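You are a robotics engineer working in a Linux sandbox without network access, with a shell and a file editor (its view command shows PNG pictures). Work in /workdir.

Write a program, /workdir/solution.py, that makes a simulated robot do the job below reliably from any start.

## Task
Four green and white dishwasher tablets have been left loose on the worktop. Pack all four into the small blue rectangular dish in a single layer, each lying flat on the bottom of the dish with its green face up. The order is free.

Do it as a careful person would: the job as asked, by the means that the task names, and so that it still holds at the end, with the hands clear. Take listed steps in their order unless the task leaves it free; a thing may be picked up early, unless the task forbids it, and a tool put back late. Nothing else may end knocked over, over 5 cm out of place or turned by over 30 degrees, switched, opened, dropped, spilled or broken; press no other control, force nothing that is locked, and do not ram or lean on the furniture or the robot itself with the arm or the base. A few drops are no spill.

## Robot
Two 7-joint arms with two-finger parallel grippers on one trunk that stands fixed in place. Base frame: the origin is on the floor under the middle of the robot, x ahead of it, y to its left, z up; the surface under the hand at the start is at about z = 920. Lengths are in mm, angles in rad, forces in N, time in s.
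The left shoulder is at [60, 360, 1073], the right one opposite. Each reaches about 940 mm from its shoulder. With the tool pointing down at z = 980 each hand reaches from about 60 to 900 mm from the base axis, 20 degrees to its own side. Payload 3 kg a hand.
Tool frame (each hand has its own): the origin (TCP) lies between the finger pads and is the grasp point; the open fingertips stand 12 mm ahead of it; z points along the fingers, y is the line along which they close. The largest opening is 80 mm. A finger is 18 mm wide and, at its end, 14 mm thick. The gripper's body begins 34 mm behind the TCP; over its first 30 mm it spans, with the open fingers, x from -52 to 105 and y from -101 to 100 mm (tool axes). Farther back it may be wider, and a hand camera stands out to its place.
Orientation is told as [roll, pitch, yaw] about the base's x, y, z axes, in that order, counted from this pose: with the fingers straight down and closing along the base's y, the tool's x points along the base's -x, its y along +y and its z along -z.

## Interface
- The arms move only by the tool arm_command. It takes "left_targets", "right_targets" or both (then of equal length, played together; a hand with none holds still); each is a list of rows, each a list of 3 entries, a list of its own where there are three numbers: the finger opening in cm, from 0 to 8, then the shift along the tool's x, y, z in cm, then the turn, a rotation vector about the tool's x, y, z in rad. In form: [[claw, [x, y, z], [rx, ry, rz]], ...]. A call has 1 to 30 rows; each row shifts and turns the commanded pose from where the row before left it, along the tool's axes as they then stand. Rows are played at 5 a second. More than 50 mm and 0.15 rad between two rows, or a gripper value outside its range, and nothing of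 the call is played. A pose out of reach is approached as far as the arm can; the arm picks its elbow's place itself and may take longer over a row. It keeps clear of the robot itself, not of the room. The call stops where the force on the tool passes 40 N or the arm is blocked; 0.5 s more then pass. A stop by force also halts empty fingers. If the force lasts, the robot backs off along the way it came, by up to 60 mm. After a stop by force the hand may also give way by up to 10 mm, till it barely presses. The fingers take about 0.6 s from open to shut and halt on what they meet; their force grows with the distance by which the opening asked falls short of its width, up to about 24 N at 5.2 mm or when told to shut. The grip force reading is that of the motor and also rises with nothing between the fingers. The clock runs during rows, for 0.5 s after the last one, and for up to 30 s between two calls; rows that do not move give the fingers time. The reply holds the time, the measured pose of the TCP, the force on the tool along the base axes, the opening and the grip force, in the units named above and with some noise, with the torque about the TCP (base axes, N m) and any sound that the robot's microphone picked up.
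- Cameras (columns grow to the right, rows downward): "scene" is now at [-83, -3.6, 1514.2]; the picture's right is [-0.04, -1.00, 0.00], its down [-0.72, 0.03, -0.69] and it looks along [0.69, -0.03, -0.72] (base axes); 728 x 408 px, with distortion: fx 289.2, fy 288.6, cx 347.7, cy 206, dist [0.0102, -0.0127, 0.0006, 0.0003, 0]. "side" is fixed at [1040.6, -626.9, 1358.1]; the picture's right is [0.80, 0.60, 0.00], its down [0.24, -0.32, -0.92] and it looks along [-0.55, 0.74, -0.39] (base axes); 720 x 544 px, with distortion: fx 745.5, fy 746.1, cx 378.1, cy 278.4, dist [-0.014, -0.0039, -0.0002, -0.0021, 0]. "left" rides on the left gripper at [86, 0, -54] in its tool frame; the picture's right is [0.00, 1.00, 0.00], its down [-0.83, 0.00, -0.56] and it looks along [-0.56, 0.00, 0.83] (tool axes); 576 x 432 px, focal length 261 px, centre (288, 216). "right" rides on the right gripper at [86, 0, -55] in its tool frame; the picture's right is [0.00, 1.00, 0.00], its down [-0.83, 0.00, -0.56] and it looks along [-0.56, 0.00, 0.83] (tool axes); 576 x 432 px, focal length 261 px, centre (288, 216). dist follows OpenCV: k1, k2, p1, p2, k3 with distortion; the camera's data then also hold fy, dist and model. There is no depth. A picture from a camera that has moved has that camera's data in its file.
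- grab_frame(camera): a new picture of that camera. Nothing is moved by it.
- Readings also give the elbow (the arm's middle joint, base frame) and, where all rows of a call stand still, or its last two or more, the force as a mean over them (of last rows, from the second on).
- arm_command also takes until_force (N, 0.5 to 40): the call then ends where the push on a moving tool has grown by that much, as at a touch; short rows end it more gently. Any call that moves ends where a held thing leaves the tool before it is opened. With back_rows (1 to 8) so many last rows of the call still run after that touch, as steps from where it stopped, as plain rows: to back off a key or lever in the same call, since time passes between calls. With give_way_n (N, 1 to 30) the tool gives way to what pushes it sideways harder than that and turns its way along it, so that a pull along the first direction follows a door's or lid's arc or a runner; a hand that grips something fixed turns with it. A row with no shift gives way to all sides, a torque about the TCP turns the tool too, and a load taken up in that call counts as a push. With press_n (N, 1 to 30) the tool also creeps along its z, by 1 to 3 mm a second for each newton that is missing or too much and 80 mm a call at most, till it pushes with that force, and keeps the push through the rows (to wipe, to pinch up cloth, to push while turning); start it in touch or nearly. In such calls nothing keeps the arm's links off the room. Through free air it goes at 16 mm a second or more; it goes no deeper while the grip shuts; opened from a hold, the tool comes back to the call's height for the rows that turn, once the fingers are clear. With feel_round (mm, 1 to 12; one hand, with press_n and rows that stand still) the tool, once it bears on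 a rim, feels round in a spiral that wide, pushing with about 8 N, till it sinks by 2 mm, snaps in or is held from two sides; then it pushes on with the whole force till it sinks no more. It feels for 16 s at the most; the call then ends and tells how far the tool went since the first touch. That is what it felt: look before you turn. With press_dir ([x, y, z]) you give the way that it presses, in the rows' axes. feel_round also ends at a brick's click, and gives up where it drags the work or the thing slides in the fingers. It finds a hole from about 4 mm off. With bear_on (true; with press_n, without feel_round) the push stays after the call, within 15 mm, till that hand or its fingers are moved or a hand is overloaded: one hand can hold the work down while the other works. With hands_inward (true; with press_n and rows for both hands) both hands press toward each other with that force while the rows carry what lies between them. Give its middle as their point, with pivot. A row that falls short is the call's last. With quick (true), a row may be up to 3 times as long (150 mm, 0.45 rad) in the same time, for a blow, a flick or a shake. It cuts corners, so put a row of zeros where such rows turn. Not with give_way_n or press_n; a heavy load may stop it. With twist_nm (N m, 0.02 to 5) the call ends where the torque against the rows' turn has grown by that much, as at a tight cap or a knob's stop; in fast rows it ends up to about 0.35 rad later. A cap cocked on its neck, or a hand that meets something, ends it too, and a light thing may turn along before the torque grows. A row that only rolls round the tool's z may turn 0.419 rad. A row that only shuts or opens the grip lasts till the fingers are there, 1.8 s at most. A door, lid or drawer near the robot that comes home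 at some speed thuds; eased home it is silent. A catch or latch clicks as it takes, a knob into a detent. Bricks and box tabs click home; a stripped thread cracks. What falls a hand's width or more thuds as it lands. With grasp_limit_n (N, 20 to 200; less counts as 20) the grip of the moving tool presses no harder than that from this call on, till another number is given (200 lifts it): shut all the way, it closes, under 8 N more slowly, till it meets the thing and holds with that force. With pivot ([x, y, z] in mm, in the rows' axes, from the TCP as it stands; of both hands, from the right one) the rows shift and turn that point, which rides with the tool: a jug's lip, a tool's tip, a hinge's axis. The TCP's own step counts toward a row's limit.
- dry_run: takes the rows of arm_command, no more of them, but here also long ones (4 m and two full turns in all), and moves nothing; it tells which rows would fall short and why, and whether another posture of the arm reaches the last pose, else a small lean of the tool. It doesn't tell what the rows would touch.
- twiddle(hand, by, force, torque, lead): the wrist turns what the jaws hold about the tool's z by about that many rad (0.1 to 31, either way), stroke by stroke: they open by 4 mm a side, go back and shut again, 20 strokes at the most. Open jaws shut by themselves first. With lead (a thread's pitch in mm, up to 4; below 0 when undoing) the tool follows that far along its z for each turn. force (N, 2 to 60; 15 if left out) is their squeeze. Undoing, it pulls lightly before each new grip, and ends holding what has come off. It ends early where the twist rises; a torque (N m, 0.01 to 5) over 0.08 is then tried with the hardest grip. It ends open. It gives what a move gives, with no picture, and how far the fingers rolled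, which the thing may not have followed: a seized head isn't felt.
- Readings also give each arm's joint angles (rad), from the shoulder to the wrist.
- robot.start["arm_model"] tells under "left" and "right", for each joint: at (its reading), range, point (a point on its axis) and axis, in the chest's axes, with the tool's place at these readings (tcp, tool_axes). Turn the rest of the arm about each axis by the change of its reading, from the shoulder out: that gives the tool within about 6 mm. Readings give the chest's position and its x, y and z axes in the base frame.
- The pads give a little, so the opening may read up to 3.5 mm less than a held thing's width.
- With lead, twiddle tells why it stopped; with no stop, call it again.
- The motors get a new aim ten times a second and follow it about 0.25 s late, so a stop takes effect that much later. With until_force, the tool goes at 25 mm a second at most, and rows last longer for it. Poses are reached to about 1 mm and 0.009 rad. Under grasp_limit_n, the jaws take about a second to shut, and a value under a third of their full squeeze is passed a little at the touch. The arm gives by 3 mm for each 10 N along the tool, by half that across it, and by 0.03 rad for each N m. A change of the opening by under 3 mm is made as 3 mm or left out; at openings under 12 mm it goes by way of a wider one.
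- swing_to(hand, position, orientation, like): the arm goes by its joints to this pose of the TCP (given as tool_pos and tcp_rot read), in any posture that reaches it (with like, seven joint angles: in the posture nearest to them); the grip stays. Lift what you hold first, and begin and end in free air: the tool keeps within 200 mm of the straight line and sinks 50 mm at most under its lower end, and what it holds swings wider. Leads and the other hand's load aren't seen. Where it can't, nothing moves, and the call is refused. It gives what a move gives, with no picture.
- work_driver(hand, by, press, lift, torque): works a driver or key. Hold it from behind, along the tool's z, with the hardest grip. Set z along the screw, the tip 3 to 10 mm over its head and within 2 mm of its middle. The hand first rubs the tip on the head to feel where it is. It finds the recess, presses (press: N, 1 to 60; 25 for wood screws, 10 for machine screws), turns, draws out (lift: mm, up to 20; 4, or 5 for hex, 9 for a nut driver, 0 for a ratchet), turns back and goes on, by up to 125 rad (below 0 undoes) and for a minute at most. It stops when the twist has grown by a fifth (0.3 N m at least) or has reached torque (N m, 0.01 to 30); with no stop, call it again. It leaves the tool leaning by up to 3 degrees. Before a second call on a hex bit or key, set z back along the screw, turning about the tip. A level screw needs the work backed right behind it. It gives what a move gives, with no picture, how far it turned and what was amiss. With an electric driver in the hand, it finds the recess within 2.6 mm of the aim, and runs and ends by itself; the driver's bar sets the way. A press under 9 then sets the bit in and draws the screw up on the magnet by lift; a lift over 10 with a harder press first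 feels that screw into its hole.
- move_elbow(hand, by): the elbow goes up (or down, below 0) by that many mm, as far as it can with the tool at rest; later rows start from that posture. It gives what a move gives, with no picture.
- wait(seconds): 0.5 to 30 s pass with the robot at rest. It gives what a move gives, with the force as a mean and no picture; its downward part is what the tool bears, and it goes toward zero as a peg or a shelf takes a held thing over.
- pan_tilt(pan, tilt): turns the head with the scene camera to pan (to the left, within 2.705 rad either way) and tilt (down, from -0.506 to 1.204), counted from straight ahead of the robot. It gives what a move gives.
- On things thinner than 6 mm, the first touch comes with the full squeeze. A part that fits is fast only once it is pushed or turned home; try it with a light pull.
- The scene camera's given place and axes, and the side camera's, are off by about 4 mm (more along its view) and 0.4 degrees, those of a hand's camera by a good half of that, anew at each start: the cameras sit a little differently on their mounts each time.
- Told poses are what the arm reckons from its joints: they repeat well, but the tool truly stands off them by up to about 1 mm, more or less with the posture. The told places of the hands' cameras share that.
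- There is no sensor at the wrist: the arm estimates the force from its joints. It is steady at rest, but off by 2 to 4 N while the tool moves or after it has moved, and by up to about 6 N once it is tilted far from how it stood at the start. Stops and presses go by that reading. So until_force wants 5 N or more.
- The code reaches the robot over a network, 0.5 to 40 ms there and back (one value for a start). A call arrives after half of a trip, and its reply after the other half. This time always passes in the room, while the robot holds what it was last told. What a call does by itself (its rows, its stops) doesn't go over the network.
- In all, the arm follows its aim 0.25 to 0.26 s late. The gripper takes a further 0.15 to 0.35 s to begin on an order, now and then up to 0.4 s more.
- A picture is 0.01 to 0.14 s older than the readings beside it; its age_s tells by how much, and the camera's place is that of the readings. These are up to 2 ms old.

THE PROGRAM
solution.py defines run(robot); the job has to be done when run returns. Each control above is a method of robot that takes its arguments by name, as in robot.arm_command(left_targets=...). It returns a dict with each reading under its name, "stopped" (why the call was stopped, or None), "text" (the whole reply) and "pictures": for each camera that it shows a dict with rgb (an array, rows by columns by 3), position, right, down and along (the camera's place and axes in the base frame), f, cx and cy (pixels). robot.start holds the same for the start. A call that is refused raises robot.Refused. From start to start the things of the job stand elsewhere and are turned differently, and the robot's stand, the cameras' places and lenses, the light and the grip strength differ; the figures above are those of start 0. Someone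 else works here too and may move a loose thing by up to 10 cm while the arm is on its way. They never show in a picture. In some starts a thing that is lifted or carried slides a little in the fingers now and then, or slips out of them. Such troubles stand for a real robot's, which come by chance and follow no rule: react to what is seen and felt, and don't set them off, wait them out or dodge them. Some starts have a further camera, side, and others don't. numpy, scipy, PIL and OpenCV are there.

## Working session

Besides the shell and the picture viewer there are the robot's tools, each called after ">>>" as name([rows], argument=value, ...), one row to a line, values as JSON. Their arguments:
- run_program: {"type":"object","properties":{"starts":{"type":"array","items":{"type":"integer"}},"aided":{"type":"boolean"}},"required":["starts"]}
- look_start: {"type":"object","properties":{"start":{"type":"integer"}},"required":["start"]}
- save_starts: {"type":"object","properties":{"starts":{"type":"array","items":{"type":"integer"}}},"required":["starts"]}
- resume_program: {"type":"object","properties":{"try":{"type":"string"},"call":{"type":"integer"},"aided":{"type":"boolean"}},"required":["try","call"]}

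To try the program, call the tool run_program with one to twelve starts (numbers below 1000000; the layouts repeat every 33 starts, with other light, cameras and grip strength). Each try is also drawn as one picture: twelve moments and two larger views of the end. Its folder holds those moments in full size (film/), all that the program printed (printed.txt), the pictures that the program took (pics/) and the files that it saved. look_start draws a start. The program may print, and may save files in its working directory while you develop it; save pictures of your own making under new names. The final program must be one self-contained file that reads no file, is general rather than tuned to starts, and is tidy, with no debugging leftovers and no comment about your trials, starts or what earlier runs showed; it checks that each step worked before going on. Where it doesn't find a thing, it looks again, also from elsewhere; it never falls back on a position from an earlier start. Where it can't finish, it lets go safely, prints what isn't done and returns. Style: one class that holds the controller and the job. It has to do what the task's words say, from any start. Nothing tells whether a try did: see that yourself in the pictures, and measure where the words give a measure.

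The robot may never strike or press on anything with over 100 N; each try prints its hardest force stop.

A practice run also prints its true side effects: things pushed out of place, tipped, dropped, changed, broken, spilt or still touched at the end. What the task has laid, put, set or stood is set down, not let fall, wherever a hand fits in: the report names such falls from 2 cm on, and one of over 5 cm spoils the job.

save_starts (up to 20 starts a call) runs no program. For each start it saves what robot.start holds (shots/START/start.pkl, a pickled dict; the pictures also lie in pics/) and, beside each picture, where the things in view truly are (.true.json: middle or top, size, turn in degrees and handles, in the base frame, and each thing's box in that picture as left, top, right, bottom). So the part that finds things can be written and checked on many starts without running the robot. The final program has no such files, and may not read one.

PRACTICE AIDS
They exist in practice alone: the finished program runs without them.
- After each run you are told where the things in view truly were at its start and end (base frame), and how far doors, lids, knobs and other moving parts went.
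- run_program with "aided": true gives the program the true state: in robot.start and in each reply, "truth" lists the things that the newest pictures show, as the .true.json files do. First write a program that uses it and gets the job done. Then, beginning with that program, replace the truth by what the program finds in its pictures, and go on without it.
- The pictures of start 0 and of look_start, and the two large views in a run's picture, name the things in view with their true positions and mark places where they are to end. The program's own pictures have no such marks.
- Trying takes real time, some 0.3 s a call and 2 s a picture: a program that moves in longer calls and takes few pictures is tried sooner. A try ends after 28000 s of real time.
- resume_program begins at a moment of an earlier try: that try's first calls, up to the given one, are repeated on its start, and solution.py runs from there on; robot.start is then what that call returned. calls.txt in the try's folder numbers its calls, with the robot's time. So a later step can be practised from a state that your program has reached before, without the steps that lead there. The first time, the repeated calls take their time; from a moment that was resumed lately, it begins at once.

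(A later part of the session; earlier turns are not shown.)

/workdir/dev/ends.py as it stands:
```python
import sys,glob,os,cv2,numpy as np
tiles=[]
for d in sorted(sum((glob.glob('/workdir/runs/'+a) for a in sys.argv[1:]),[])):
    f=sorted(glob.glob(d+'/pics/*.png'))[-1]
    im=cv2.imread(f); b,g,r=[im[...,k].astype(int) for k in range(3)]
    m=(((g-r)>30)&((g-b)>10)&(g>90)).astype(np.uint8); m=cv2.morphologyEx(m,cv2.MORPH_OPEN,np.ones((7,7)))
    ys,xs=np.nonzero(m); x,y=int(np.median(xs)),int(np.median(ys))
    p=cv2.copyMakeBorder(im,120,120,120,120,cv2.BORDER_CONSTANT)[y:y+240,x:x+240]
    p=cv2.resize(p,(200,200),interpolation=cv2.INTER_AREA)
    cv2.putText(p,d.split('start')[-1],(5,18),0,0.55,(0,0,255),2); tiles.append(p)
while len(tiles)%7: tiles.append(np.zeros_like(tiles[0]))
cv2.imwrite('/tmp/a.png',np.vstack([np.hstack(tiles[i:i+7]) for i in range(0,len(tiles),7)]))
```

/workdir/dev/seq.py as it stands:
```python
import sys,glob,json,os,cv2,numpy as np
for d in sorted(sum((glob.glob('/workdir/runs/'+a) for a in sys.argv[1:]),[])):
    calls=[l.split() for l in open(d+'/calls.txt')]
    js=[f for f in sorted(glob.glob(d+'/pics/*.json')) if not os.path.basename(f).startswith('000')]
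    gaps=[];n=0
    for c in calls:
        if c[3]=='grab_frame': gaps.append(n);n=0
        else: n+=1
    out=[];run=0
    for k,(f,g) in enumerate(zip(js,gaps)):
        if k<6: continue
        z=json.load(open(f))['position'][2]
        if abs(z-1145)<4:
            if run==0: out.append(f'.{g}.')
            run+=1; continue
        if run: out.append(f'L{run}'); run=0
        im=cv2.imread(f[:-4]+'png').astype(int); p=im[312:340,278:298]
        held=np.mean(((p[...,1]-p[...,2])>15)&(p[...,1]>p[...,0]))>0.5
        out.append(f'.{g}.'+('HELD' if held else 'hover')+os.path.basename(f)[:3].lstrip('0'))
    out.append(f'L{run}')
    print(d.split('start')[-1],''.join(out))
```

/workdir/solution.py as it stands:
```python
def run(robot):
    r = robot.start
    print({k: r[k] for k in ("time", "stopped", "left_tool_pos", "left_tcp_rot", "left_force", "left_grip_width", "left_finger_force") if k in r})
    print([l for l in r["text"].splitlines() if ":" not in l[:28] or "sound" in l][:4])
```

>>> resume_program(try="020_start260", call=55)

```text
start 260: the program ran to its end; ended at 90 s after 0 calls; force stops 0; side effects: none; picture: runs/024_start260/film.png
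truly, at the start (base frame, mm): dishwasher tablet middle [586.0, 124.0, 927.0], turned -112.0 degrees; tablet dish top [802.0, 7.0, 924.0], turned -69.0 degrees; dishwasher tablet middle [700.0, 68.0, 927.0], turned 98.0 degrees; dishwasher tablet middle [686.0, -28.0, 927.0], turned -30.0 degrees; dishwasher tablet middle [717.0, -244.0, 927.0], turned -109.0 degrees; spoon middle [798.0, 310.0, 929.0], turned -97.0 degrees; coffee tin lid middle [855.0, 155.0, 988.0], turned -90.0 degrees; dish brush middle [800.0, -230.0, 940.0], turned -88.0 degrees; teaspoon middle [865.0, 325.0, 927.0], turned -76.0 degrees; ground coffee tin middle [855.0, 155.0, 955.0], turned -90.0 degrees; mug middle [848.0, 475.0, 967.0], turned 155.0 degrees; tablet dish middle [802.0, 7.0, 934.0], turned -69.0 degrees; left hot plate heat dial middle [893.0, -90.0, 963.0], turned to 210.0 degrees (shut 210.0, open 0.0); tumbler middle [805.0, 595.0, 966.0], turned -90.0 degrees; right hot plate heat dial middle [893.0, -320.0, 963.0], turned to 210.0 degrees (shut 210.0, open 0.0); kitchen scale tare button middle [949.0, 380.0, 939.0], slid to -0.0 (shut 0.0, open 2.0)
truly, at the end (base frame, mm): dishwasher tablet middle [817.0, 14.0, 931.0], turned -159.0 degrees; tablet dish top [802.0, 7.0, 924.0], turned -69.0 degrees; dishwasher tablet middle [781.0, 2.0, 931.0], turned 111.0 degrees; dishwasher tablet middle [642.0, 50.0, 927.0], turned -37.0 degrees; dishwasher tablet middle [717.0, -244.0, 927.0], turned -109.0 degrees; tablet dish middle [802.0, 7.0, 934.0], turned -69.0 degrees; left hot plate heat dial middle [893.0, -90.0, 963.0], turned to 210.0 degrees (shut 210.0, open 0.0); ground coffee tin middle [855.0, 155.0, 955.0], turned -90.0 degrees; coffee tin lid middle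 [855.0, 155.0, 988.0], turned -90.0 degrees; dish brush middle [800.0, -230.0, 940.0], turned -88.0 degrees; store cupboard drawer middle [764.0, -182.0, 723.0], slid to 0.0 (shut 0.0, open 585.0); kettle switch middle [943.0, 157.0, 958.0], turned to 0.0 degrees (shut 0.0, open 14.0); spoon middle [798.0, 310.0, 929.0], turned -97.0 degrees; right hot plate heat dial middle [893.0, -320.0, 963.0], turned to 210.0 degrees (shut 210.0, open 0.0); teaspoon middle [865.0, 325.0, 927.0], turned -76.0 degrees; hot plate middle [1035.0, -205.0, 962.0], turned -90.0 degrees
truly, parts that move: left hot plate heat dial turns from 210 (shut) to 0 (open) degrees: 210 at the start, 210 to 210 on the way, 210 at the end; right hot plate heat dial turns from 210 (shut) to 0 (open) degrees: 210 at the start, 210 to 210 on the way, 210 at the end; kitchen scale tare button slides from 0 (shut) to 2 (open) mm: -0 at the start, -0 to -0 on the way, -0 at the end; store cupboard drawer slides from 0 (shut) to 585 (open) mm: 0 at the start, 0 to 0 on the way, 0 at the end; kettle switch turns from 0 (shut) to 14 (open) degrees: 0 at the start, 0 to 0 on the way, 0 at the end
{'time': 90.1, 'stopped': None, 'left_tool_pos': [685.3, -29.6, 936.8], 'left_tcp_rot': [-0.001, -0.422, 1.049], 'left_force': [0.4, 1.3, 0.0], 'left_grip_width': 49.0, 'left_finger_force': 0.0}
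["left joints allow a turn about the tool's z of: [5.76, -0.698]"]
```

View /tmp/a.png

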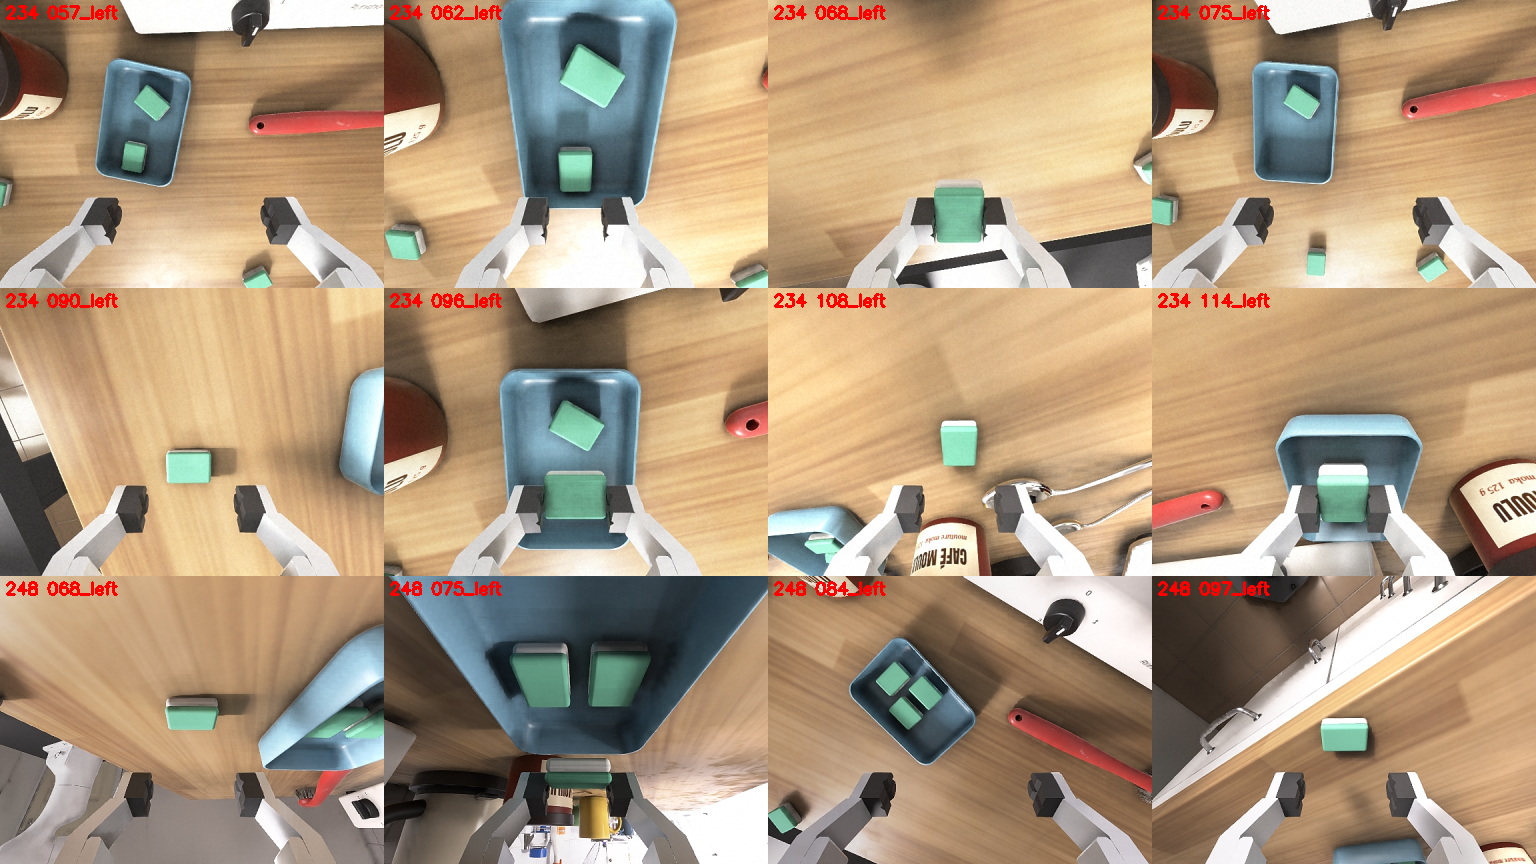

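```bash
cd /workdir; cp dev/final_v1.py solution.py
```

```text
(no output)
```

```bash
cd /workdir; cp dev/main.py solution.py; diff dev/final_v1.py solution.py; awk 'length>120' solution.py | wc -l; cp solution.py dev/final_v2.py
```

```text
375,376c375,377
<         glaring = (rgb[..., 1] > 215) & (yellow > -0.005)
<         greenish = (warm < -0.12) & (glaring | ((warmer < -0.38) & (yellower - 0.85 * warmer > 0.22)))
---
>         hue = yellower - 0.85 * warmer  # about 0 for the wood, the dish and any blend of the two
>         bleached = (rgb[..., 1] > 215) | ((lighter > 0.15) & (hue > np.interp(lighter, (0.15, 0.35), (0.12, 0.02))))
>         greenish = (warm < -0.12) & ((bleached & (yellow > -0.005)) | ((warmer < -0.38) & (hue > 0.22)))
0
```

>>> run_program(starts=[1025,1027,1028,1031,1032,1038,1040,1049,1053,1055,1056,1058], aided=false)

```text
start 1025: the program ran to its end; ended at 155 s after 80 calls; force stops 0; side effects: none; picture: runs/025_start1025/film.png
truly, at the start (base frame, mm): dishwasher tablet middle [520.0, 100.0, 927.0], turned -90.0 degrees; tablet dish top [632.0, -40.0, 924.0], turned -42.0 degrees; dishwasher tablet middle [497.0, 30.0, 927.0], turned -69.0 degrees; dishwasher tablet middle [472.0, -69.0, 927.0], turned -153.0 degrees; dishwasher tablet middle [448.0, -119.0, 927.0], turned 0.0 degrees; coffee tin lid middle [755.0, 105.0, 988.0], turned -90.0 degrees; spoon middle [698.0, 260.0, 929.0], turned -97.0 degrees; dish brush middle [700.0, -280.0, 940.0], turned -88.0 degrees; ground coffee tin middle [755.0, 105.0, 955.0], turned -90.0 degrees; teaspoon middle [765.0, 275.0, 927.0], turned -76.0 degrees; kettle lid middle [941.0, 159.0, 1135.0], turned to -0.0 degrees (shut 0.0, open 82.0);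 kettle switch middle [843.0, 107.0, 958.0], turned to 0.0 degrees (shut 0.0, open 14.0); mug middle [748.0, 425.0, 967.0], turned 155.0 degrees; right hot plate heat dial middle [793.0, -370.0, 963.0], turned to 210.0 degrees (shut 210.0, open 0.0); tablet dish middle [632.0, -40.0, 934.0], turned -42.0 degrees; kitchen scale tare button middle [849.0, 330.0, 939.0], slid to -0.0 (shut 0.0, open 2.0)
truly, at the end (base frame, mm): dishwasher tablet middle [622.0, -52.0, 931.0], turned -42.0 degrees; tablet dish top [632.0, -40.0, 924.0], turned -42.0 degrees; dishwasher tablet middle [646.0, -26.0, 931.0], turned -42.0 degrees; dishwasher tablet middle [603.0, -12.0, 931.0], turned -132.0 degrees; dishwasher tablet middle [664.0, -65.0, 931.0], turned 48.0 degrees; tumbler middle [705.0, 545.0, 966.0], turned -90.0 degrees; dish brush middle [700.0, -280.0, 940.0], turned -88.0 degrees; mug middle [748.0, 425.0, 967.0], turned 155.0 degrees; spoon middle [698.0, 260.0, 929.0], turned -97.0 degrees; espresso cup middle [755.0, 640.0, 948.0], turned -140.0 degrees
truly, parts that move: kettle lid turns from 0 (shut) to 82 (open) degrees: -0 at the start, -0 to -0 on the way, -0 at the end; kettle switch turns from 0 (shut) to 14 (open) degrees: 0 at the start, 0 to 0 on the way, 0 at the end; right hot plate heat dial turns from 210 (shut) to 0 (open) degrees: 210 at the start, 210 to 210 on the way, 210 at the end; kitchen scale tare button slides from 0 (shut) to 2 (open) mm: -0 at the start, -0 to -0 on the way, -0 at the end; left hot plate heat dial turns from 210 (shut) to 0 (open) degrees: 210 at the start, 210 to 210 on the way, 210 at the end; store cupboard drawer slides from 0 (shut) to 585 (open) mm: 0 at the start, 0 to 0 on the way, 0 at the end; top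 drawer slides from 0 (shut) to 585 (open) mm: 0 at the start, 0 to 0 on the way, 0 at the end
All four tablets lie flat in the dish, green face up.

start 1027: the program ran to its end; ended at 193 s after 95 calls; force stops 0; side effects: none; picture: runs/025_start1027/film.png
truly, at the start (base frame, mm): dishwasher tablet middle [555.0, 146.0, 927.0], turned -15.0 degrees; tablet dish top [715.0, 20.0, 924.0], turned -90.0 degrees; dishwasher tablet middle [587.0, 34.0, 927.0], turned 54.0 degrees; dishwasher tablet middle [584.0, -25.0, 927.0], turned 80.0 degrees; dishwasher tablet middle [424.0, -135.0, 927.0], turned 61.0 degrees; dish brush middle [700.0, -230.0, 940.0], turned -88.0 degrees; coffee tin lid middle [755.0, 155.0, 988.0], turned -90.0 degrees; spoon middle [698.0, 310.0, 929.0], turned -97.0 degrees; ground coffee tin middle [755.0, 155.0, 955.0], turned -90.0 degrees; left hot plate heat dial middle [793.0, -90.0, 963.0], turned to 210.0 degrees (shut 210.0, open 0.0); right hot plate heat dial middle [793.0, -320.0, 963.0], turned to 210.0 degrees (shut 210.0, open 0.0); tablet dish middle [715.0, 20.0, 934.0], turned -90.0 degrees; teaspoon middle [765.0, 325.0, 927.0], turned -76.0 degrees; kettle switch middle [843.0, 157.0, 958.0], turned to 0.0 degrees (shut 0.0, open 14.0); hot plate middle [935.0, -205.0, 962.0], turned -90.0 degrees; kettle lid middle [941.0, 209.0, 1135.0], turned to -0.0 degrees (shut 0.0, open 82.0)
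truly, at the end (base frame, mm): dishwasher tablet middle [736.0, -4.0, 931.0], turned 0.0 degrees; tablet dish top [715.0, 20.0, 924.0], turned -90.0 degrees; dishwasher tablet middle [696.0, -5.0, 931.0], turned 0.0 degrees; dishwasher tablet middle [716.0, 59.0, 931.0], turned -170.0 degrees; dishwasher tablet middle [715.0, 30.0, 931.0], turned 11.0 degrees; tumbler middle [705.0, 595.0, 966.0], turned -90.0 degrees; mug middle [748.0, 475.0, 967.0], turned 155.0 degrees; spoon middle [698.0, 310.0, 929.0], turned -97.0 degrees; dish brush middle [700.0, -230.0, 940.0], turned -88.0 degrees
truly, parts that move: left hot plate heat dial turns from 210 (shut) to 0 (open) degrees: 210 at the start, 210 to 210 on the way, 210 at the end; right hot plate heat dial turns from 210 (shut) to 0 (open) degrees: 210 at the start, 210 to 210 on the way, 210 at the end; kettle switch turns from 0 (shut) to 14 (open) degrees: 0 at the start, 0 to 0 on the way, 0 at the end; kettle lid turns from 0 (shut) to 82 (open) degrees: -0 at the start, -0 to -0 on the way, -0 at the end; store cupboard drawer slides from 0 (shut) to 585 (open) mm: 0 at the start, 0 to 0 on the way, 0 at the end; top drawer slides from 0 (shut) to 585 (open) mm: 0 at the start, 0 to 0 on the way, 0 at the end; kitchen scale tare button slides from 0 (shut) to 2 (open) mm: -0 at the start, -0 to -0 on the way, -0 at the end; second drawer slides from 0 (shut) to 585 (open) mm: 0 at the start, 0 to 0 on the way, 0 at the end
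All four tablets lie flat in the dish, green face up.

start 1028: the program ran to its end; ended at 170 s after 94 calls; force stops 0; side effects: none; picture: runs/025_start1028/film.png
truly, at the start (base frame, mm): dishwasher tablet middle [580.0, 249.0, 927.0], turned -103.0 degrees; tablet dish top [701.0, 56.0, 924.0], turned -134.0 degrees; dishwasher tablet middle [579.0, 158.0, 927.0], turned 90.0 degrees; dishwasher tablet middle [596.0, -58.0, 927.0], turned 113.0 degrees; dishwasher tablet middle [414.0, -98.0, 927.0], turned -113.0 degrees; dish brush middle [700.0, -180.0, 940.0], turned -88.0 degrees; coffee tin lid middle [755.0, 205.0, 988.0], turned -90.0 degrees; spoon middle [698.0, 360.0, 929.0], turned -97.0 degrees; ground coffee tin middle [755.0, 205.0, 955.0], turned -90.0 degrees; left hot plate heat dial middle [793.0, -40.0, 963.0], turned to 210.0 degrees (shut 210.0, open 0.0); tablet dish middle [701.0, 56.0, 934.0], turned -134.0 degrees; right hot plate heat dial middle [793.0, -270.0, 963.0], turned to 210.0 degrees (shut 210.0, open 0.0); teaspoon middle [765.0, 375.0, 927.0], turned -76.0 degrees; kettle switch middle [843.0, 207.0, 958.0], turned to 0.0 degrees (shut 0.0, open 14.0); mug middle [748.0, 525.0, 967.0], turned 155.0 degrees
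truly, at the end (base frame, mm): dishwasher tablet middle [681.0, 67.0, 931.0], turned -134.0 degrees; tablet dish top [701.0, 56.0, 924.0], turned -134.0 degrees; dishwasher tablet middle [708.0, 40.0, 931.0], turned 136.0 degrees; dishwasher tablet middle [673.0, 25.0, 931.0], turned 136.0 degrees; dishwasher tablet middle [727.0, 78.0, 931.0], turned 26.0 degrees; spoon middle [698.0, 360.0, 929.0], turned -97.0 degrees; tumbler middle [705.0, 645.0, 966.0], turned -90.0 degrees; mug middle [748.0, 525.0, 967.0], turned 155.0 degrees
truly, parts that move: left hot plate heat dial turns from 210 (shut) to 0 (open) degrees: 210 at the start, 210 to 210 on the way, 210 at the end; right hot plate heat dial turns from 210 (shut) to 0 (open) degrees: 210 at the start, 210 to 210 on the way, 210 at the end; kettle switch turns from 0 (shut) to 14 (open) degrees: 0 at the start, 0 to 0 on the way, 0 at the end; store cupboard drawer slides from 0 (shut) to 585 (open) mm: 0 at the start, 0 to 0 on the way, 0 at the end; kettle lid turns from 0 (shut) to 82 (open) degrees: -0 at the start, -0 to -0 on the way, -0 at the end; top drawer slides from 0 (shut) to 585 (open) mm: 0 at the start, 0 to 0 on the way, 0 at the end; kitchen scale tare button slides from 0 (shut) to 2 (open) mm: -0 at the start, -0 to -0 on the way, -0 at the end
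All four tablets lie flat in the dish, green face up.

start 1031: the program ran to its end; ended at 149 s after 81 calls; force stops 0; side effects: none; picture: runs/025_start1031/film.png
truly, at the start (base frame, mm): dishwasher tablet middle [520.0, 200.0, 927.0], turned -90.0 degrees; tablet dish top [613.0, 67.0, 924.0], turned -79.0 degrees; dishwasher tablet middle [590.0, 170.0, 927.0], turned 160.0 degrees; dishwasher tablet middle [495.0, 8.0, 927.0], turned -160.0 degrees; dishwasher tablet middle [594.0, -118.0, 927.0], turned -118.0 degrees; dish brush middle [700.0, -180.0, 940.0], turned -88.0 degrees; right hot plate heat dial middle [793.0, -270.0, 963.0], turned to 210.0 degrees (shut 210.0, open 0.0); left hot plate heat dial middle [793.0, -40.0, 963.0], turned to 210.0 degrees (shut 210.0, open 0.0); spoon middle [698.0, 360.0, 929.0], turned -97.0 degrees; coffee tin lid middle [755.0, 205.0, 988.0], turned -90.0 degrees; tablet dish middle [613.0, 67.0, 934.0], turned -79.0 degrees; ground coffee tin middle [755.0, 205.0, 955.0], turned -90.0 degrees; teaspoon middle [765.0, 375.0, 927.0], turned -76.0 degrees; mug middle [748.0, 525.0, 967.0], turned 155.0 degrees; hot plate middle [935.0, -155.0, 962.0], turned -90.0 degrees; kettle lid middle [941.0, 259.0, 1135.0], turned to -0.0 degrees (shut 0.0, open 82.0)
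truly, at the end (base frame, mm): dishwasher tablet middle [633.0, 73.0, 931.0], turned -79.0 degrees; tablet dish top [613.0, 67.0, 924.0], turned -79.0 degrees; dishwasher tablet middle [622.0, 27.0, 931.0], turned -170.0 degrees; dishwasher tablet middle [597.0, 64.0, 931.0], turned -79.0 degrees; dishwasher tablet middle [608.0, 105.0, 931.0], turned 11.0 degrees; spoon middle [698.0, 360.0, 929.0], turned -97.0 degrees; tumbler middle [705.0, 645.0, 966.0], turned -90.0 degrees; mug middle [748.0, 525.0, 967.0], turned 155.0 degrees
truly, parts that move: right hot plate heat dial turns from 210 (shut) to 0 (open) degrees: 210 at the start, 210 to 210 on the way, 210 at the end; left hot plate heat dial turns from 210 (shut) to 0 (open) degrees: 210 at the start, 210 to 210 on the way, 210 at the end; kettle lid turns from 0 (shut) to 82 (open) degrees: -0 at the start, -0 to -0 on the way, -0 at the end; store cupboard drawer slides from 0 (shut) to 585 (open) mm: 0 at the start, 0 to 0 on the way, 0 at the end; kettle switch turns from 0 (shut) to 14 (open) degrees: 0 at the start, 0 to 0 on the way, 0 at the end; top drawer slides from 0 (shut) to 585 (open) mm: 0 at the start, 0 to 0 on the way, 0 at the end; kitchen scale tare button slides from 0 (shut) to 2 (open) mm: -0 at the start, -0 to -0 on the way, -0 at the end
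All four tablets lie flat in the dish, green face up.

start 1032: the program ran to its end; ended at 184 s after 97 calls; force stops 0; side effects: none; picture: runs/025_start1032/film.png
truly, at the start (base frame, mm): dishwasher tablet middle [587.0, 211.0, 927.0], turned -130.0 degrees; tablet dish top [715.0, 20.0, 924.0], turned -90.0 degrees; dishwasher tablet middle [559.0, 14.0, 927.0], turned -152.0 degrees; dishwasher tablet middle [615.0, -25.0, 927.0], turned -43.0 degrees; dishwasher tablet middle [517.0, -184.0, 927.0], turned -17.0 degrees; dish brush middle [700.0, -230.0, 940.0], turned -88.0 degrees; right hot plate heat dial middle [793.0, -320.0, 963.0], turned to 210.0 degrees (shut 210.0, open 0.0); coffee tin lid middle [755.0, 155.0, 988.0], turned -90.0 degrees; spoon middle [698.0, 310.0, 929.0], turned -97.0 degrees; ground coffee tin middle [755.0, 155.0, 955.0], turned -90.0 degrees; teaspoon middle [765.0, 325.0, 927.0], turned -76.0 degrees; left hot plate heat dial middle [793.0, -90.0, 963.0], turned to 210.0 degrees (shut 210.0, open 0.0); kettle switch middle [843.0, 157.0, 958.0], turned to 0.0 degrees (shut 0.0, open 14.0); mug middle [748.0, 475.0, 967.0], turned 155.0 degrees; kettle lid middle [941.0, 209.0, 1135.0], turned to -0.0 degrees (shut 0.0, open 82.0); tablet dish middle [715.0, 20.0, 934.0], turned -90.0 degrees
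truly, at the end (base frame, mm): dishwasher tablet middle [694.0, -7.0, 931.0], turned -180.0 degrees; tablet dish top [714.0, 20.0, 924.0], turned -90.0 degrees; dishwasher tablet middle [715.0, 60.0, 931.0], turned -171.0 degrees; dishwasher tablet middle [713.0, 29.0, 931.0], turned 10.0 degrees; dishwasher tablet middle [736.0, -5.0, 931.0], turned 0.0 degrees; tumbler middle [705.0, 595.0, 966.0], turned -90.0 degrees; mug middle [748.0, 475.0, 967.0], turned 155.0 degrees; spoon middle [698.0, 310.0, 929.0], turned -97.0 degrees; dish brush middle [700.0, -230.0, 940.0], turned -88.0 degrees
truly, parts that move: right hot plate heat dial turns from 210 (shut) to 0 (open) degrees: 210 at the start, 210 to 210 on the way, 210 at the end; left hot plate heat dial turns from 210 (shut) to 0 (open) degrees: 210 at the start, 210 to 210 on the way, 210 at the end; kettle switch turns from 0 (shut) to 14 (open) degrees: 0 at the start, 0 to 0 on the way, 0 at the end; kettle lid turns from 0 (shut) to 82 (open) degrees: -0 at the start, -0 to -0 on the way, -0 at the end; store cupboard drawer slides from 0 (shut) to 585 (open) mm: 0 at the start, 0 to 0 on the way, 0 at the end; top drawer slides from 0 (shut) to 585 (open) mm: 0 at the start, 0 to 0 on the way, 0 at the end; second drawer slides from 0 (shut) to 585 (open) mm: 0 at the start, 0 to 0 on the way, 0 at the end
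All four tablets lie flat in the dish, green face up.

start 1038: the program ran to its end; ended at 158 s after 81 calls; force stops 0; side effects: none; picture: runs/025_start1038/film.png
truly, at the start (base frame, mm): dishwasher tablet middle [677.0, 279.0, 927.0], turned 17.0 degrees; tablet dish top [724.0, 66.0, 924.0], turned 62.0 degrees; dishwasher tablet middle [602.0, 107.0, 927.0], turned 9.0 degrees; dishwasher tablet middle [609.0, 18.0, 927.0], turned -36.0 degrees; dishwasher tablet middle [531.0, -79.0, 927.0], turned 113.0 degrees; dish brush middle [750.0, -180.0, 940.0], turned -88.0 degrees; right hot plate heat dial middle [843.0, -270.0, 963.0], turned to 210.0 degrees (shut 210.0, open 0.0); left hot plate heat dial middle [843.0, -40.0, 963.0], turned to 210.0 degrees (shut 210.0, open 0.0); spoon middle [748.0, 360.0, 929.0], turned -97.0 degrees; coffee tin lid middle [805.0, 205.0, 988.0], turned -90.0 degrees; tablet dish middle [724.0, 66.0, 934.0], turned 62.0 degrees; ground coffee tin middle [805.0, 205.0, 955.0], turned -90.0 degrees; hot plate middle [985.0, -155.0, 962.0], turned -90.0 degrees; teaspoon middle [815.0, 375.0, 927.0], turned -76.0 degrees; kettle switch middle [893.0, 207.0, 958.0], turned to 0.0 degrees (shut 0.0, open 14.0); mug middle [798.0, 525.0, 967.0], turned 155.0 degrees
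truly, at the end (base frame, mm): dishwasher tablet middle [736.0, 50.0, 931.0], turned -28.0 degrees; tablet dish top [724.0, 66.0, 924.0], turned 62.0 degrees; dishwasher tablet middle [703.0, 70.0, 931.0], turned 62.0 degrees; dishwasher tablet middle [743.0, 95.0, 931.0], turned 42.0 degrees; dishwasher tablet middle [704.0, 29.0, 931.0], turned 152.0 degrees; spoon middle [748.0, 360.0, 929.0], turned -97.0 degrees; tumbler middle [755.0, 645.0, 966.0], turned -90.0 degrees
truly, parts that move: right hot plate heat dial turns from 210 (shut) to 0 (open) degrees: 210 at the start, 210 to 210 on the way, 210 at the end; left hot plate heat dial turns from 210 (shut) to 0 (open) degrees: 210 at the start, 210 to 210 on the way, 210 at the end; kettle switch turns from 0 (shut) to 14 (open) degrees: 0 at the start, 0 to 0 on the way, 0 at the end; store cupboard drawer slides from 0 (shut) to 585 (open) mm: 0 at the start, 0 to 0 on the way, 0 at the end; kettle lid turns from 0 (shut) to 82 (open) degrees: -0 at the start, -0 to -0 on the way, -0 at the end; top drawer slides from 0 (shut) to 585 (open) mm: 0 at the start, 0 to 0 on the way, 0 at the end; kitchen scale tare button slides from 0 (shut) to 2 (open) mm: -0 at the start, -0 to -0 on the way, -0 at the end
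All four tablets lie flat in the dish, green face up.

start 1040: the program ran to its end; ended at 171 s after 85 calls; force stops 0; side effects: none; picture: runs/025_start1040/film.png
truly, at the start (base frame, mm): dishwasher tablet middle [468.0, 99.0, 927.0], turned 56.0 degrees; tablet dish top [701.0, 4.0, 924.0], turned -109.0 degrees; dishwasher tablet middle [593.0, 36.0, 927.0], turned 163.0 degrees; dishwasher tablet middle [586.0, -156.0, 927.0], turned -157.0 degrees; dishwasher tablet middle [546.0, -248.0, 927.0], turned 30.0 degrees; dish brush middle [750.0, -230.0, 940.0], turned -88.0 degrees; coffee tin lid middle [805.0, 155.0, 988.0], turned -90.0 degrees; tablet dish middle [701.0, 4.0, 934.0], turned -109.0 degrees; spoon middle [748.0, 310.0, 929.0], turned -97.0 degrees; ground coffee tin middle [805.0, 155.0, 955.0], turned -90.0 degrees; right hot plate heat dial middle [843.0, -320.0, 963.0], turned to 210.0 degrees (shut 210.0, open 0.0)
truly, at the end (base frame, mm): dishwasher tablet middle [711.0, 40.0, 931.0], turned 161.0 degrees; tablet dish top [701.0, 4.0, 924.0], turned -109.0 degrees; dishwasher tablet middle [688.0, -35.0, 931.0], turned 160.0 degrees; dishwasher tablet middle [715.0, -7.0, 931.0], turned -109.0 degrees; dishwasher tablet middle [683.0, 7.0, 931.0], turned 71.0 degrees; tumbler middle [755.0, 595.0, 966.0], turned -90.0 degrees
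truly, parts that move: right hot plate heat dial turns from 210 (shut) to 0 (open) degrees: 210 at the start, 210 to 210 on the way, 210 at the end; left hot plate heat dial turns from 210 (shut) to 0 (open) degrees: 210 at the start, 210 to 210 on the way, 210 at the end; kettle switch turns from 0 (shut) to 14 (open) degrees: 0 at the start, 0 to 0 on the way, 0 at the end; store cupboard drawer slides from 0 (shut) to 585 (open) mm: 0 at the start, 0 to 0 on the way, 0 at the end; top drawer slides from 0 (shut) to 585 (open) mm: 0 at the start, 0 to 0 on the way, 0 at the end
All four tablets lie flat in the dish, green face up.

start 1049: the program ran to its end; ended at 148 s after 80 calls; force stops 0; side effects: none; picture: runs/025_start1049/film.png
truly, at the start (base frame, mm): dishwasher tablet middle [607.0, 230.0, 927.0], turned 128.0 degrees; tablet dish top [689.0, 66.0, 924.0], turned -3.0 degrees; dishwasher tablet middle [586.0, 138.0, 927.0], turned 89.0 degrees; dishwasher tablet middle [625.0, -55.0, 927.0], turned -72.0 degrees; dishwasher tablet middle [553.0, -121.0, 927.0], turned -164.0 degrees; dish brush middle [750.0, -180.0, 940.0], turned -88.0 degrees; spoon middle [748.0, 360.0, 929.0], turned -97.0 degrees; tablet dish middle [689.0, 66.0, 934.0], turned -3.0 degrees; coffee tin lid middle [805.0, 205.0, 988.0], turned -90.0 degrees; left hot plate heat dial middle [843.0, -40.0, 963.0], turned to 210.0 degrees (shut 210.0, open 0.0); right hot plate heat dial middle [843.0, -270.0, 963.0], turned to 210.0 degrees (shut 210.0, open 0.0); ground coffee tin middle [805.0, 205.0, 955.0], turned -90.0 degrees; teaspoon middle [815.0, 375.0, 927.0], turned -76.0 degrees
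truly, at the end (base frame, mm): dishwasher tablet middle [688.0, 49.0, 931.0], turned 177.0 degrees; tablet dish top [689.0, 66.0, 924.0], turned -3.0 degrees; dishwasher tablet middle [689.0, 84.0, 931.0], turned 177.0 degrees; dishwasher tablet middle [728.0, 63.0, 931.0], turned -93.0 degrees; dishwasher tablet middle [649.0, 67.0, 931.0], turned -93.0 degrees; spoon middle [748.0, 360.0, 929.0], turned -97.0 degrees; tumbler middle [755.0, 645.0, 966.0], turned -90.0 degrees
truly, parts that move: left hot plate heat dial turns from 210 (shut) to 0 (open) degrees: 210 at the start, 210 to 210 on the way, 210 at the end; right hot plate heat dial turns from 210 (shut) to 0 (open) degrees: 210 at the start, 210 to 210 on the way, 210 at the end; kettle switch turns from 0 (shut) to 14 (open) degrees: 0 at the start, 0 to 0 on the way, 0 at the end; store cupboard drawer slides from 0 (shut) to 585 (open) mm: 0 at the start, 0 to 0 on the way, 0 at the end; kettle lid turns from 0 (shut) to 82 (open) degrees: -0 at the start, -0 to -0 on the way, -0 at the end; top drawer slides from 0 (shut) to 585 (open) mm: 0 at the start, 0 to 0 on the way, 0 at the end; kitchen scale tare button slides from 0 (shut) to 2 (open) mm: -0 at the start, -0 to -0 on the way, -0 at the end
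All four tablets lie flat in the dish, green face up.

start 1053: the program ran to its end; ended at 238 s after 139 calls; force stops 0; side effects: none; picture: runs/025_start1053/film.png
truly, at the start (base frame, mm): dishwasher tablet middle [479.0, 61.0, 927.0], turned 11.0 degrees; tablet dish top [715.0, -30.0, 924.0], turned -90.0 degrees; dishwasher tablet middle [635.0, -73.0, 927.0], turned -36.0 degrees; dishwasher tablet middle [520.0, -132.0, 927.0], turned -6.0 degrees; dishwasher tablet middle [415.0, -259.0, 927.0], turned 140.0 degrees; coffee tin lid middle [755.0, 105.0, 988.0], turned -90.0 degrees; spoon middle [698.0, 260.0, 929.0], turned -97.0 degrees; teaspoon middle [765.0, 275.0, 927.0], turned -76.0 degrees; ground coffee tin middle [755.0, 105.0, 955.0], turned -90.0 degrees; dish brush middle [700.0, -280.0, 940.0], turned -88.0 degrees; mug middle [748.0, 425.0, 967.0], turned 155.0 degrees; kettle switch middle [843.0, 107.0, 958.0], turned to 0.0 degrees (shut 0.0, open 14.0); kettle lid middle [941.0, 159.0, 1135.0], turned to -0.0 degrees (shut 0.0, open 82.0); kitchen scale tare button middle [849.0, 330.0, 939.0], slid to -0.0 (shut 0.0, open 2.0); right hot plate heat dial middle [793.0, -370.0, 963.0], turned to 210.0 degrees (shut 210.0, open 0.0); kettle middle [940.0, 132.0, 1034.0], turned -90.0 degrees
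truly, at the end (base frame, mm): dishwasher tablet middle [694.0, -55.0, 931.0], turned 1.0 degrees; tablet dish top [715.0, -30.0, 924.0], turned -90.0 degrees; dishwasher tablet middle [735.0, -52.0, 931.0], turned 1.0 degrees; dishwasher tablet middle [716.0, 11.0, 931.0], turned 10.0 degrees; dishwasher tablet middle [715.0, -19.0, 931.0], turned -170.0 degrees; tumbler middle [705.0, 545.0, 966.0], turned -90.0 degrees; dish brush middle [700.0, -280.0, 940.0], turned -88.0 degrees; mug middle [748.0, 425.0, 967.0], turned 155.0 degrees; spoon middle [698.0, 260.0, 929.0], turned -97.0 degrees
truly, parts that move: kettle switch turns from 0 (shut) to 14 (open) degrees: 0 at the start, 0 to 0 on the way, 0 at the end; kettle lid turns from 0 (shut) to 82 (open) degrees: -0 at the start, -0 to -0 on the way, -0 at the end; kitchen scale tare button slides from 0 (shut) to 2 (open) mm: -0 at the start, -0 to -0 on the way, -0 at the end; right hot plate heat dial turns from 210 (shut) to 0 (open) degrees: 210 at the start, 210 to 210 on the way, 210 at the end; left hot plate heat dial turns from 210 (shut) to 0 (open) degrees: 210 at the start, 210 to 210 on the way, 210 at the end; store cupboard drawer slides from 0 (shut) to 585 (open) mm: 0 at the start, 0 to 0 on the way, 0 at the end; top drawer slides from 0 (shut) to 585 (open) mm: 0 at the start, 0 to 0 on the way, 0 at the end
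All four tablets lie flat in the dish, green face up.

start 1055: the program ran to its end; ended at 244 s after 131 calls; force stops 0; side effects: none; picture: runs/025_start1055/film.png
truly, at the start (base frame, mm): dishwasher tablet middle [625.0, 130.0, 927.0], turned -113.0 degrees; tablet dish top [758.0, 13.0, 924.0], turned -19.0 degrees; dishwasher tablet middle [648.0, 26.0, 927.0], turned 118.0 degrees; dishwasher tablet middle [679.0, -116.0, 927.0], turned 16.0 degrees; dishwasher tablet middle [675.0, -214.0, 927.0], turned 39.0 degrees; dish brush middle [750.0, -230.0, 940.0], turned -88.0 degrees; right hot plate heat dial middle [843.0, -320.0, 963.0], turned to 210.0 degrees (shut 210.0, open 0.0); spoon middle [748.0, 310.0, 929.0], turned -97.0 degrees; coffee tin lid middle [805.0, 155.0, 988.0], turned -90.0 degrees; ground coffee tin middle [805.0, 155.0, 955.0], turned -90.0 degrees; left hot plate heat dial middle [843.0, -90.0, 963.0], turned to 210.0 degrees (shut 210.0, open 0.0); teaspoon middle [815.0, 325.0, 927.0], turned -76.0 degrees; tablet dish middle [758.0, 13.0, 934.0], turned -19.0 degrees; mug middle [798.0, 475.0, 967.0], turned 155.0 degrees; kettle switch middle [893.0, 157.0, 958.0], turned to 0.0 degrees (shut 0.0, open 14.0); hot plate middle [985.0, -205.0, 962.0], turned -90.0 degrees
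truly, at the end (base frame, mm): dishwasher tablet middle [768.0, 26.0, 931.0], turned 41.0 degrees; tablet dish top [758.0, 13.0, 924.0], turned -19.0 degrees; dishwasher tablet middle [732.0, -2.0, 931.0], turned 161.0 degrees; dishwasher tablet middle [724.0, 33.0, 931.0], turned -20.0 degrees; dishwasher tablet middle [787.0, -1.0, 931.0], turned -49.0 degrees; tumbler middle [755.0, 595.0, 966.0], turned -90.0 degrees
truly, parts that move: right hot plate heat dial turns from 210 (shut) to 0 (open) degrees: 210 at the start, 210 to 210 on the way, 210 at the end; left hot plate heat dial turns from 210 (shut) to 0 (open) degrees: 210 at the start, 210 to 210 on the way, 210 at the end; kettle switch turns from 0 (shut) to 14 (open) degrees: 0 at the start, 0 to 0 on the way, 0 at the end; kettle lid turns from 0 (shut) to 82 (open) degrees: -0 at the start, -0 to -0 on the way, -0 at the end; store cupboard drawer slides from 0 (shut) to 585 (open) mm: 0 at the start, 0 to 0 on the way, 0 at the end; top drawer slides from 0 (shut) to 585 (open) mm: 0 at the start, 0 to 0 on the way, 0 at the end; kitchen scale tare button slides from 0 (shut) to 2 (open) mm: -0 at the start, -0 to -0 on the way, -0 at the end
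All four tablets lie flat in the dish, green face up.

start 1056: the program ran to its end; ended at 187 s after 97 calls; force stops 0; side effects: none; picture: runs/025_start1056/film.png
truly, at the start (base frame, mm): dishwasher tablet middle [633.0, 173.0, 927.0], turned -18.0 degrees; tablet dish top [840.0, 33.0, 924.0], turned -89.0 degrees; dishwasher tablet middle [701.0, 64.0, 927.0], turned 107.0 degrees; dishwasher tablet middle [755.0, -73.0, 927.0], turned 179.0 degrees; dishwasher tablet middle [645.0, -211.0, 927.0], turned -41.0 degrees; dish brush middle [800.0, -230.0, 940.0], turned -88.0 degrees; spoon middle [798.0, 310.0, 929.0], turned -97.0 degrees; coffee tin lid middle [855.0, 155.0, 988.0], turned -90.0 degrees; right hot plate heat dial middle [893.0, -320.0, 963.0], turned to 210.0 degrees (shut 210.0, open 0.0); ground coffee tin middle [855.0, 155.0, 955.0], turned -90.0 degrees; teaspoon middle [865.0, 325.0, 927.0], turned -76.0 degrees; left hot plate heat dial middle [893.0, -90.0, 963.0], turned to 210.0 degrees (shut 210.0, open 0.0); tablet dish middle [840.0, 33.0, 934.0], turned -89.0 degrees; kettle switch middle [943.0, 157.0, 958.0], turned to 0.0 degrees (shut 0.0, open 14.0); mug middle [848.0, 475.0, 967.0], turned 155.0 degrees
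truly, at the end (base frame, mm): dishwasher tablet middle [828.0, 22.0, 931.0], turned 18.0 degrees; tablet dish top [803.0, 39.0, 924.0], turned -71.0 degrees; dishwasher tablet middle [814.0, 67.0, 931.0], turned -161.0 degrees; dishwasher tablet middle [776.0, 53.0, 931.0], turned -161.0 degrees; dishwasher tablet middle [792.0, 8.0, 931.0], turned 18.0 degrees
truly, parts that move: right hot plate heat dial turns from 210 (shut) to 0 (open) degrees: 210 at the start, 210 to 210 on the way, 210 at the end; left hot plate heat dial turns from 210 (shut) to 0 (open) degrees: 210 at the start, 210 to 210 on the way, 210 at the end; kettle switch turns from 0 (shut) to 14 (open) degrees: 0 at the start, 0 to 0 on the way, 0 at the end; kettle lid turns from 0 (shut) to 82 (open) degrees: -0 at the start, -0 to -0 on the way, -0 at the end; kitchen scale tare button slides from 0 (shut) to 2 (open) mm: -0 at the start, -0 to -0 on the way, -0 at the end; store cupboard drawer slides from 0 (shut) to 585 (open) mm: 0 at the start, 0 to 0 on the way, 0 at the end; top drawer slides from 0 (shut) to 585 (open) mm: 0 at the start, 0 to 0 on the way, 0 at the end
All four tablets lie flat in the dish, green face up.

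start 1058: the program ran to its end; ended at 174 s after 95 calls; force stops 0; side effects: none; picture: runs/025_start1058/film.png
truly, at the start (base frame, mm): dishwasher tablet middle [520.0, 100.0, 927.0], turned -90.0 degrees; tablet dish top [632.0, -40.0, 924.0], turned -42.0 degrees; dishwasher tablet middle [497.0, 30.0, 927.0], turned -69.0 degrees; dishwasher tablet middle [472.0, -69.0, 927.0], turned -153.0 degrees; dishwasher tablet middle [448.0, -119.0, 927.0], turned -1.0 degrees; dish brush middle [700.0, -280.0, 940.0], turned -88.0 degrees; coffee tin lid middle [755.0, 105.0, 988.0], turned -90.0 degrees; spoon middle [698.0, 260.0, 929.0], turned -97.0 degrees; tablet dish middle [632.0, -40.0, 934.0], turned -42.0 degrees; ground coffee tin middle [755.0, 105.0, 955.0], turned -90.0 degrees; left hot plate heat dial middle [793.0, -140.0, 963.0], turned to 210.0 degrees (shut 210.0, open 0.0); teaspoon middle [765.0, 275.0, 927.0], turned -76.0 degrees; right hot plate heat dial middle [793.0, -370.0, 963.0], turned to 210.0 degrees (shut 210.0, open 0.0); mug middle [748.0, 425.0, 967.0], turned 155.0 degrees; kettle lid middle [941.0, 159.0, 1135.0], turned to -0.0 degrees (shut 0.0, open 82.0); kettle switch middle [843.0, 107.0, 958.0], turned to 0.0 degrees (shut 0.0, open 14.0)
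truly, at the end (base frame, mm): dishwasher tablet middle [661.0, -66.0, 931.0], turned -132.0 degrees; tablet dish top [632.0, -40.0, 924.0], turned -42.0 degrees; dishwasher tablet middle [620.0, -55.0, 931.0], turned -42.0 degrees; dishwasher tablet middle [604.0, -13.0, 931.0], turned -133.0 degrees; dishwasher tablet middle [645.0, -28.0, 931.0], turned -42.0 degrees; tumbler middle [705.0, 545.0, 966.0], turned -90.0 degrees; dish brush middle [700.0, -280.0, 940.0], turned -88.0 degrees; mug middle [748.0, 425.0, 967.0], turned 155.0 degrees; spoon middle [698.0, 260.0, 929.0], turned -97.0 degrees; espresso cup middle [755.0, 640.0, 948.0], turned -140.0 degrees
truly, parts that move: left hot plate heat dial turns from 210 (shut) to 0 (open) degrees: 210 at the start, 210 to 210 on the way, 210 at the end; right hot plate heat dial turns from 210 (shut) to 0 (open) degrees: 210 at the start, 210 to 210 on the way, 210 at the end; kettle lid turns from 0 (shut) to 82 (open) degrees: -0 at the start, -0 to -0 on the way, -0 at the end; kettle switch turns from 0 (shut) to 14 (open) degrees: 0 at the start, 0 to 0 on the way, 0 at the end; store cupboard drawer slides from 0 (shut) to 585 (open) mm: 0 at the start, 0 to 0 on the way, 0 at the end; top drawer slides from 0 (shut) to 585 (open) mm: 0 at the start, 0 to 0 on the way, 0 at the end
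All four tablets lie flat in the dish, green face up.
```

```bash
cd /workdir && cmp solution.py dev/final_v2.py && echo same; python3 dev/ends.py '025*'; python3 dev/seq.py '025*'; wc -l solution.py
```

```text
same
1025 .1.L2.1.hover25.4.HELD31.5.L2.1.hover45.4.HELD51.5.L2.2.hover65.4.HELD71.5.L2.1.hover83.4.HELD89.5.L2
1027 .1.L2.1.hover25.1.L6.1.hover42.4.HELD48.5.L2.2.hover63.4.HELD69.5.L2.2.hover83.4.HELD89.5.L2.1.hover102.4.HELD108.5.L2
1028 .1.L2.1.hover25.4.HELD31.5.L2.1.hover44.1.L6.1.hover60.4.HELD67.5.L2.2.hover81.4.HELD88.5.L2.1.hover100.4.HELD106.5.L2
1031 .1.L2.1.hover25.4.HELD31.5.L2.1.hover43.4.HELD49.5.L2.2.hover63.4.HELD70.5.L2.2.hover83.4.HELD89.5.L2
1032 .1.L2.2.hover26.2.L6.2.hover45.4.HELD51.5.L2.2.hover65.4.HELD71.5.L2.1.hover83.4.HELD89.5.L2.1.hover101.4.HELD107.5.L2
1038 .1.L2.1.hover25.4.HELD31.5.L2.1.hover44.4.HELD50.5.L2.1.hover63.4.HELD69.6.L2.2.hover84.4.HELD90.5.L2
1040 .1.L2.2.hover27.4.HELD34.5.L2.2.hover48.4.HELD54.5.L2.1.hover68.4.HELD74.5.L2.2.hover87.4.HELD93.1.HELD95.6.L2
1049 .1.L2.1.hover25.4.HELD31.5.L2.1.hover44.4.HELD51.5.L2.1.hover63.4.HELD69.5.L2.2.hover83.4.HELD89.5.L2
1053 .1.L6.2.hover36.4.HELD43.5.L6.2.hover66.4.HELD72.5.L10.2.hover104.4.HELD110.5.L14.1.hover150.4.HELD155.5.L2
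1055 .1.L2.2.hover26.5.HELD34.5.L2.2.hover49.4.HELD55.5.L2.2.hover69.4.HELD76.5.L6.1.hover98.1.L6.1.hover114.4.HELD120.6.L6.2.hover142.4.HELD148.5.L2
1056 .1.L2.2.hover27.9.L2.1.hover45.4.HELD51.5.L2.2.hover65.4.HELD72.5.L2.1.hover84.4.HELD90.5.L2.2.hover103.4.HELD109.6.L2
1058 .1.L2.1.hover25.1.L6.1.hover42.4.HELD48.5.L2.2.hover62.4.HELD68.5.L2.1.hover81.4.HELD87.5.L2.2.hover100.4.HELD106.5.L2
1493 solution.py
```

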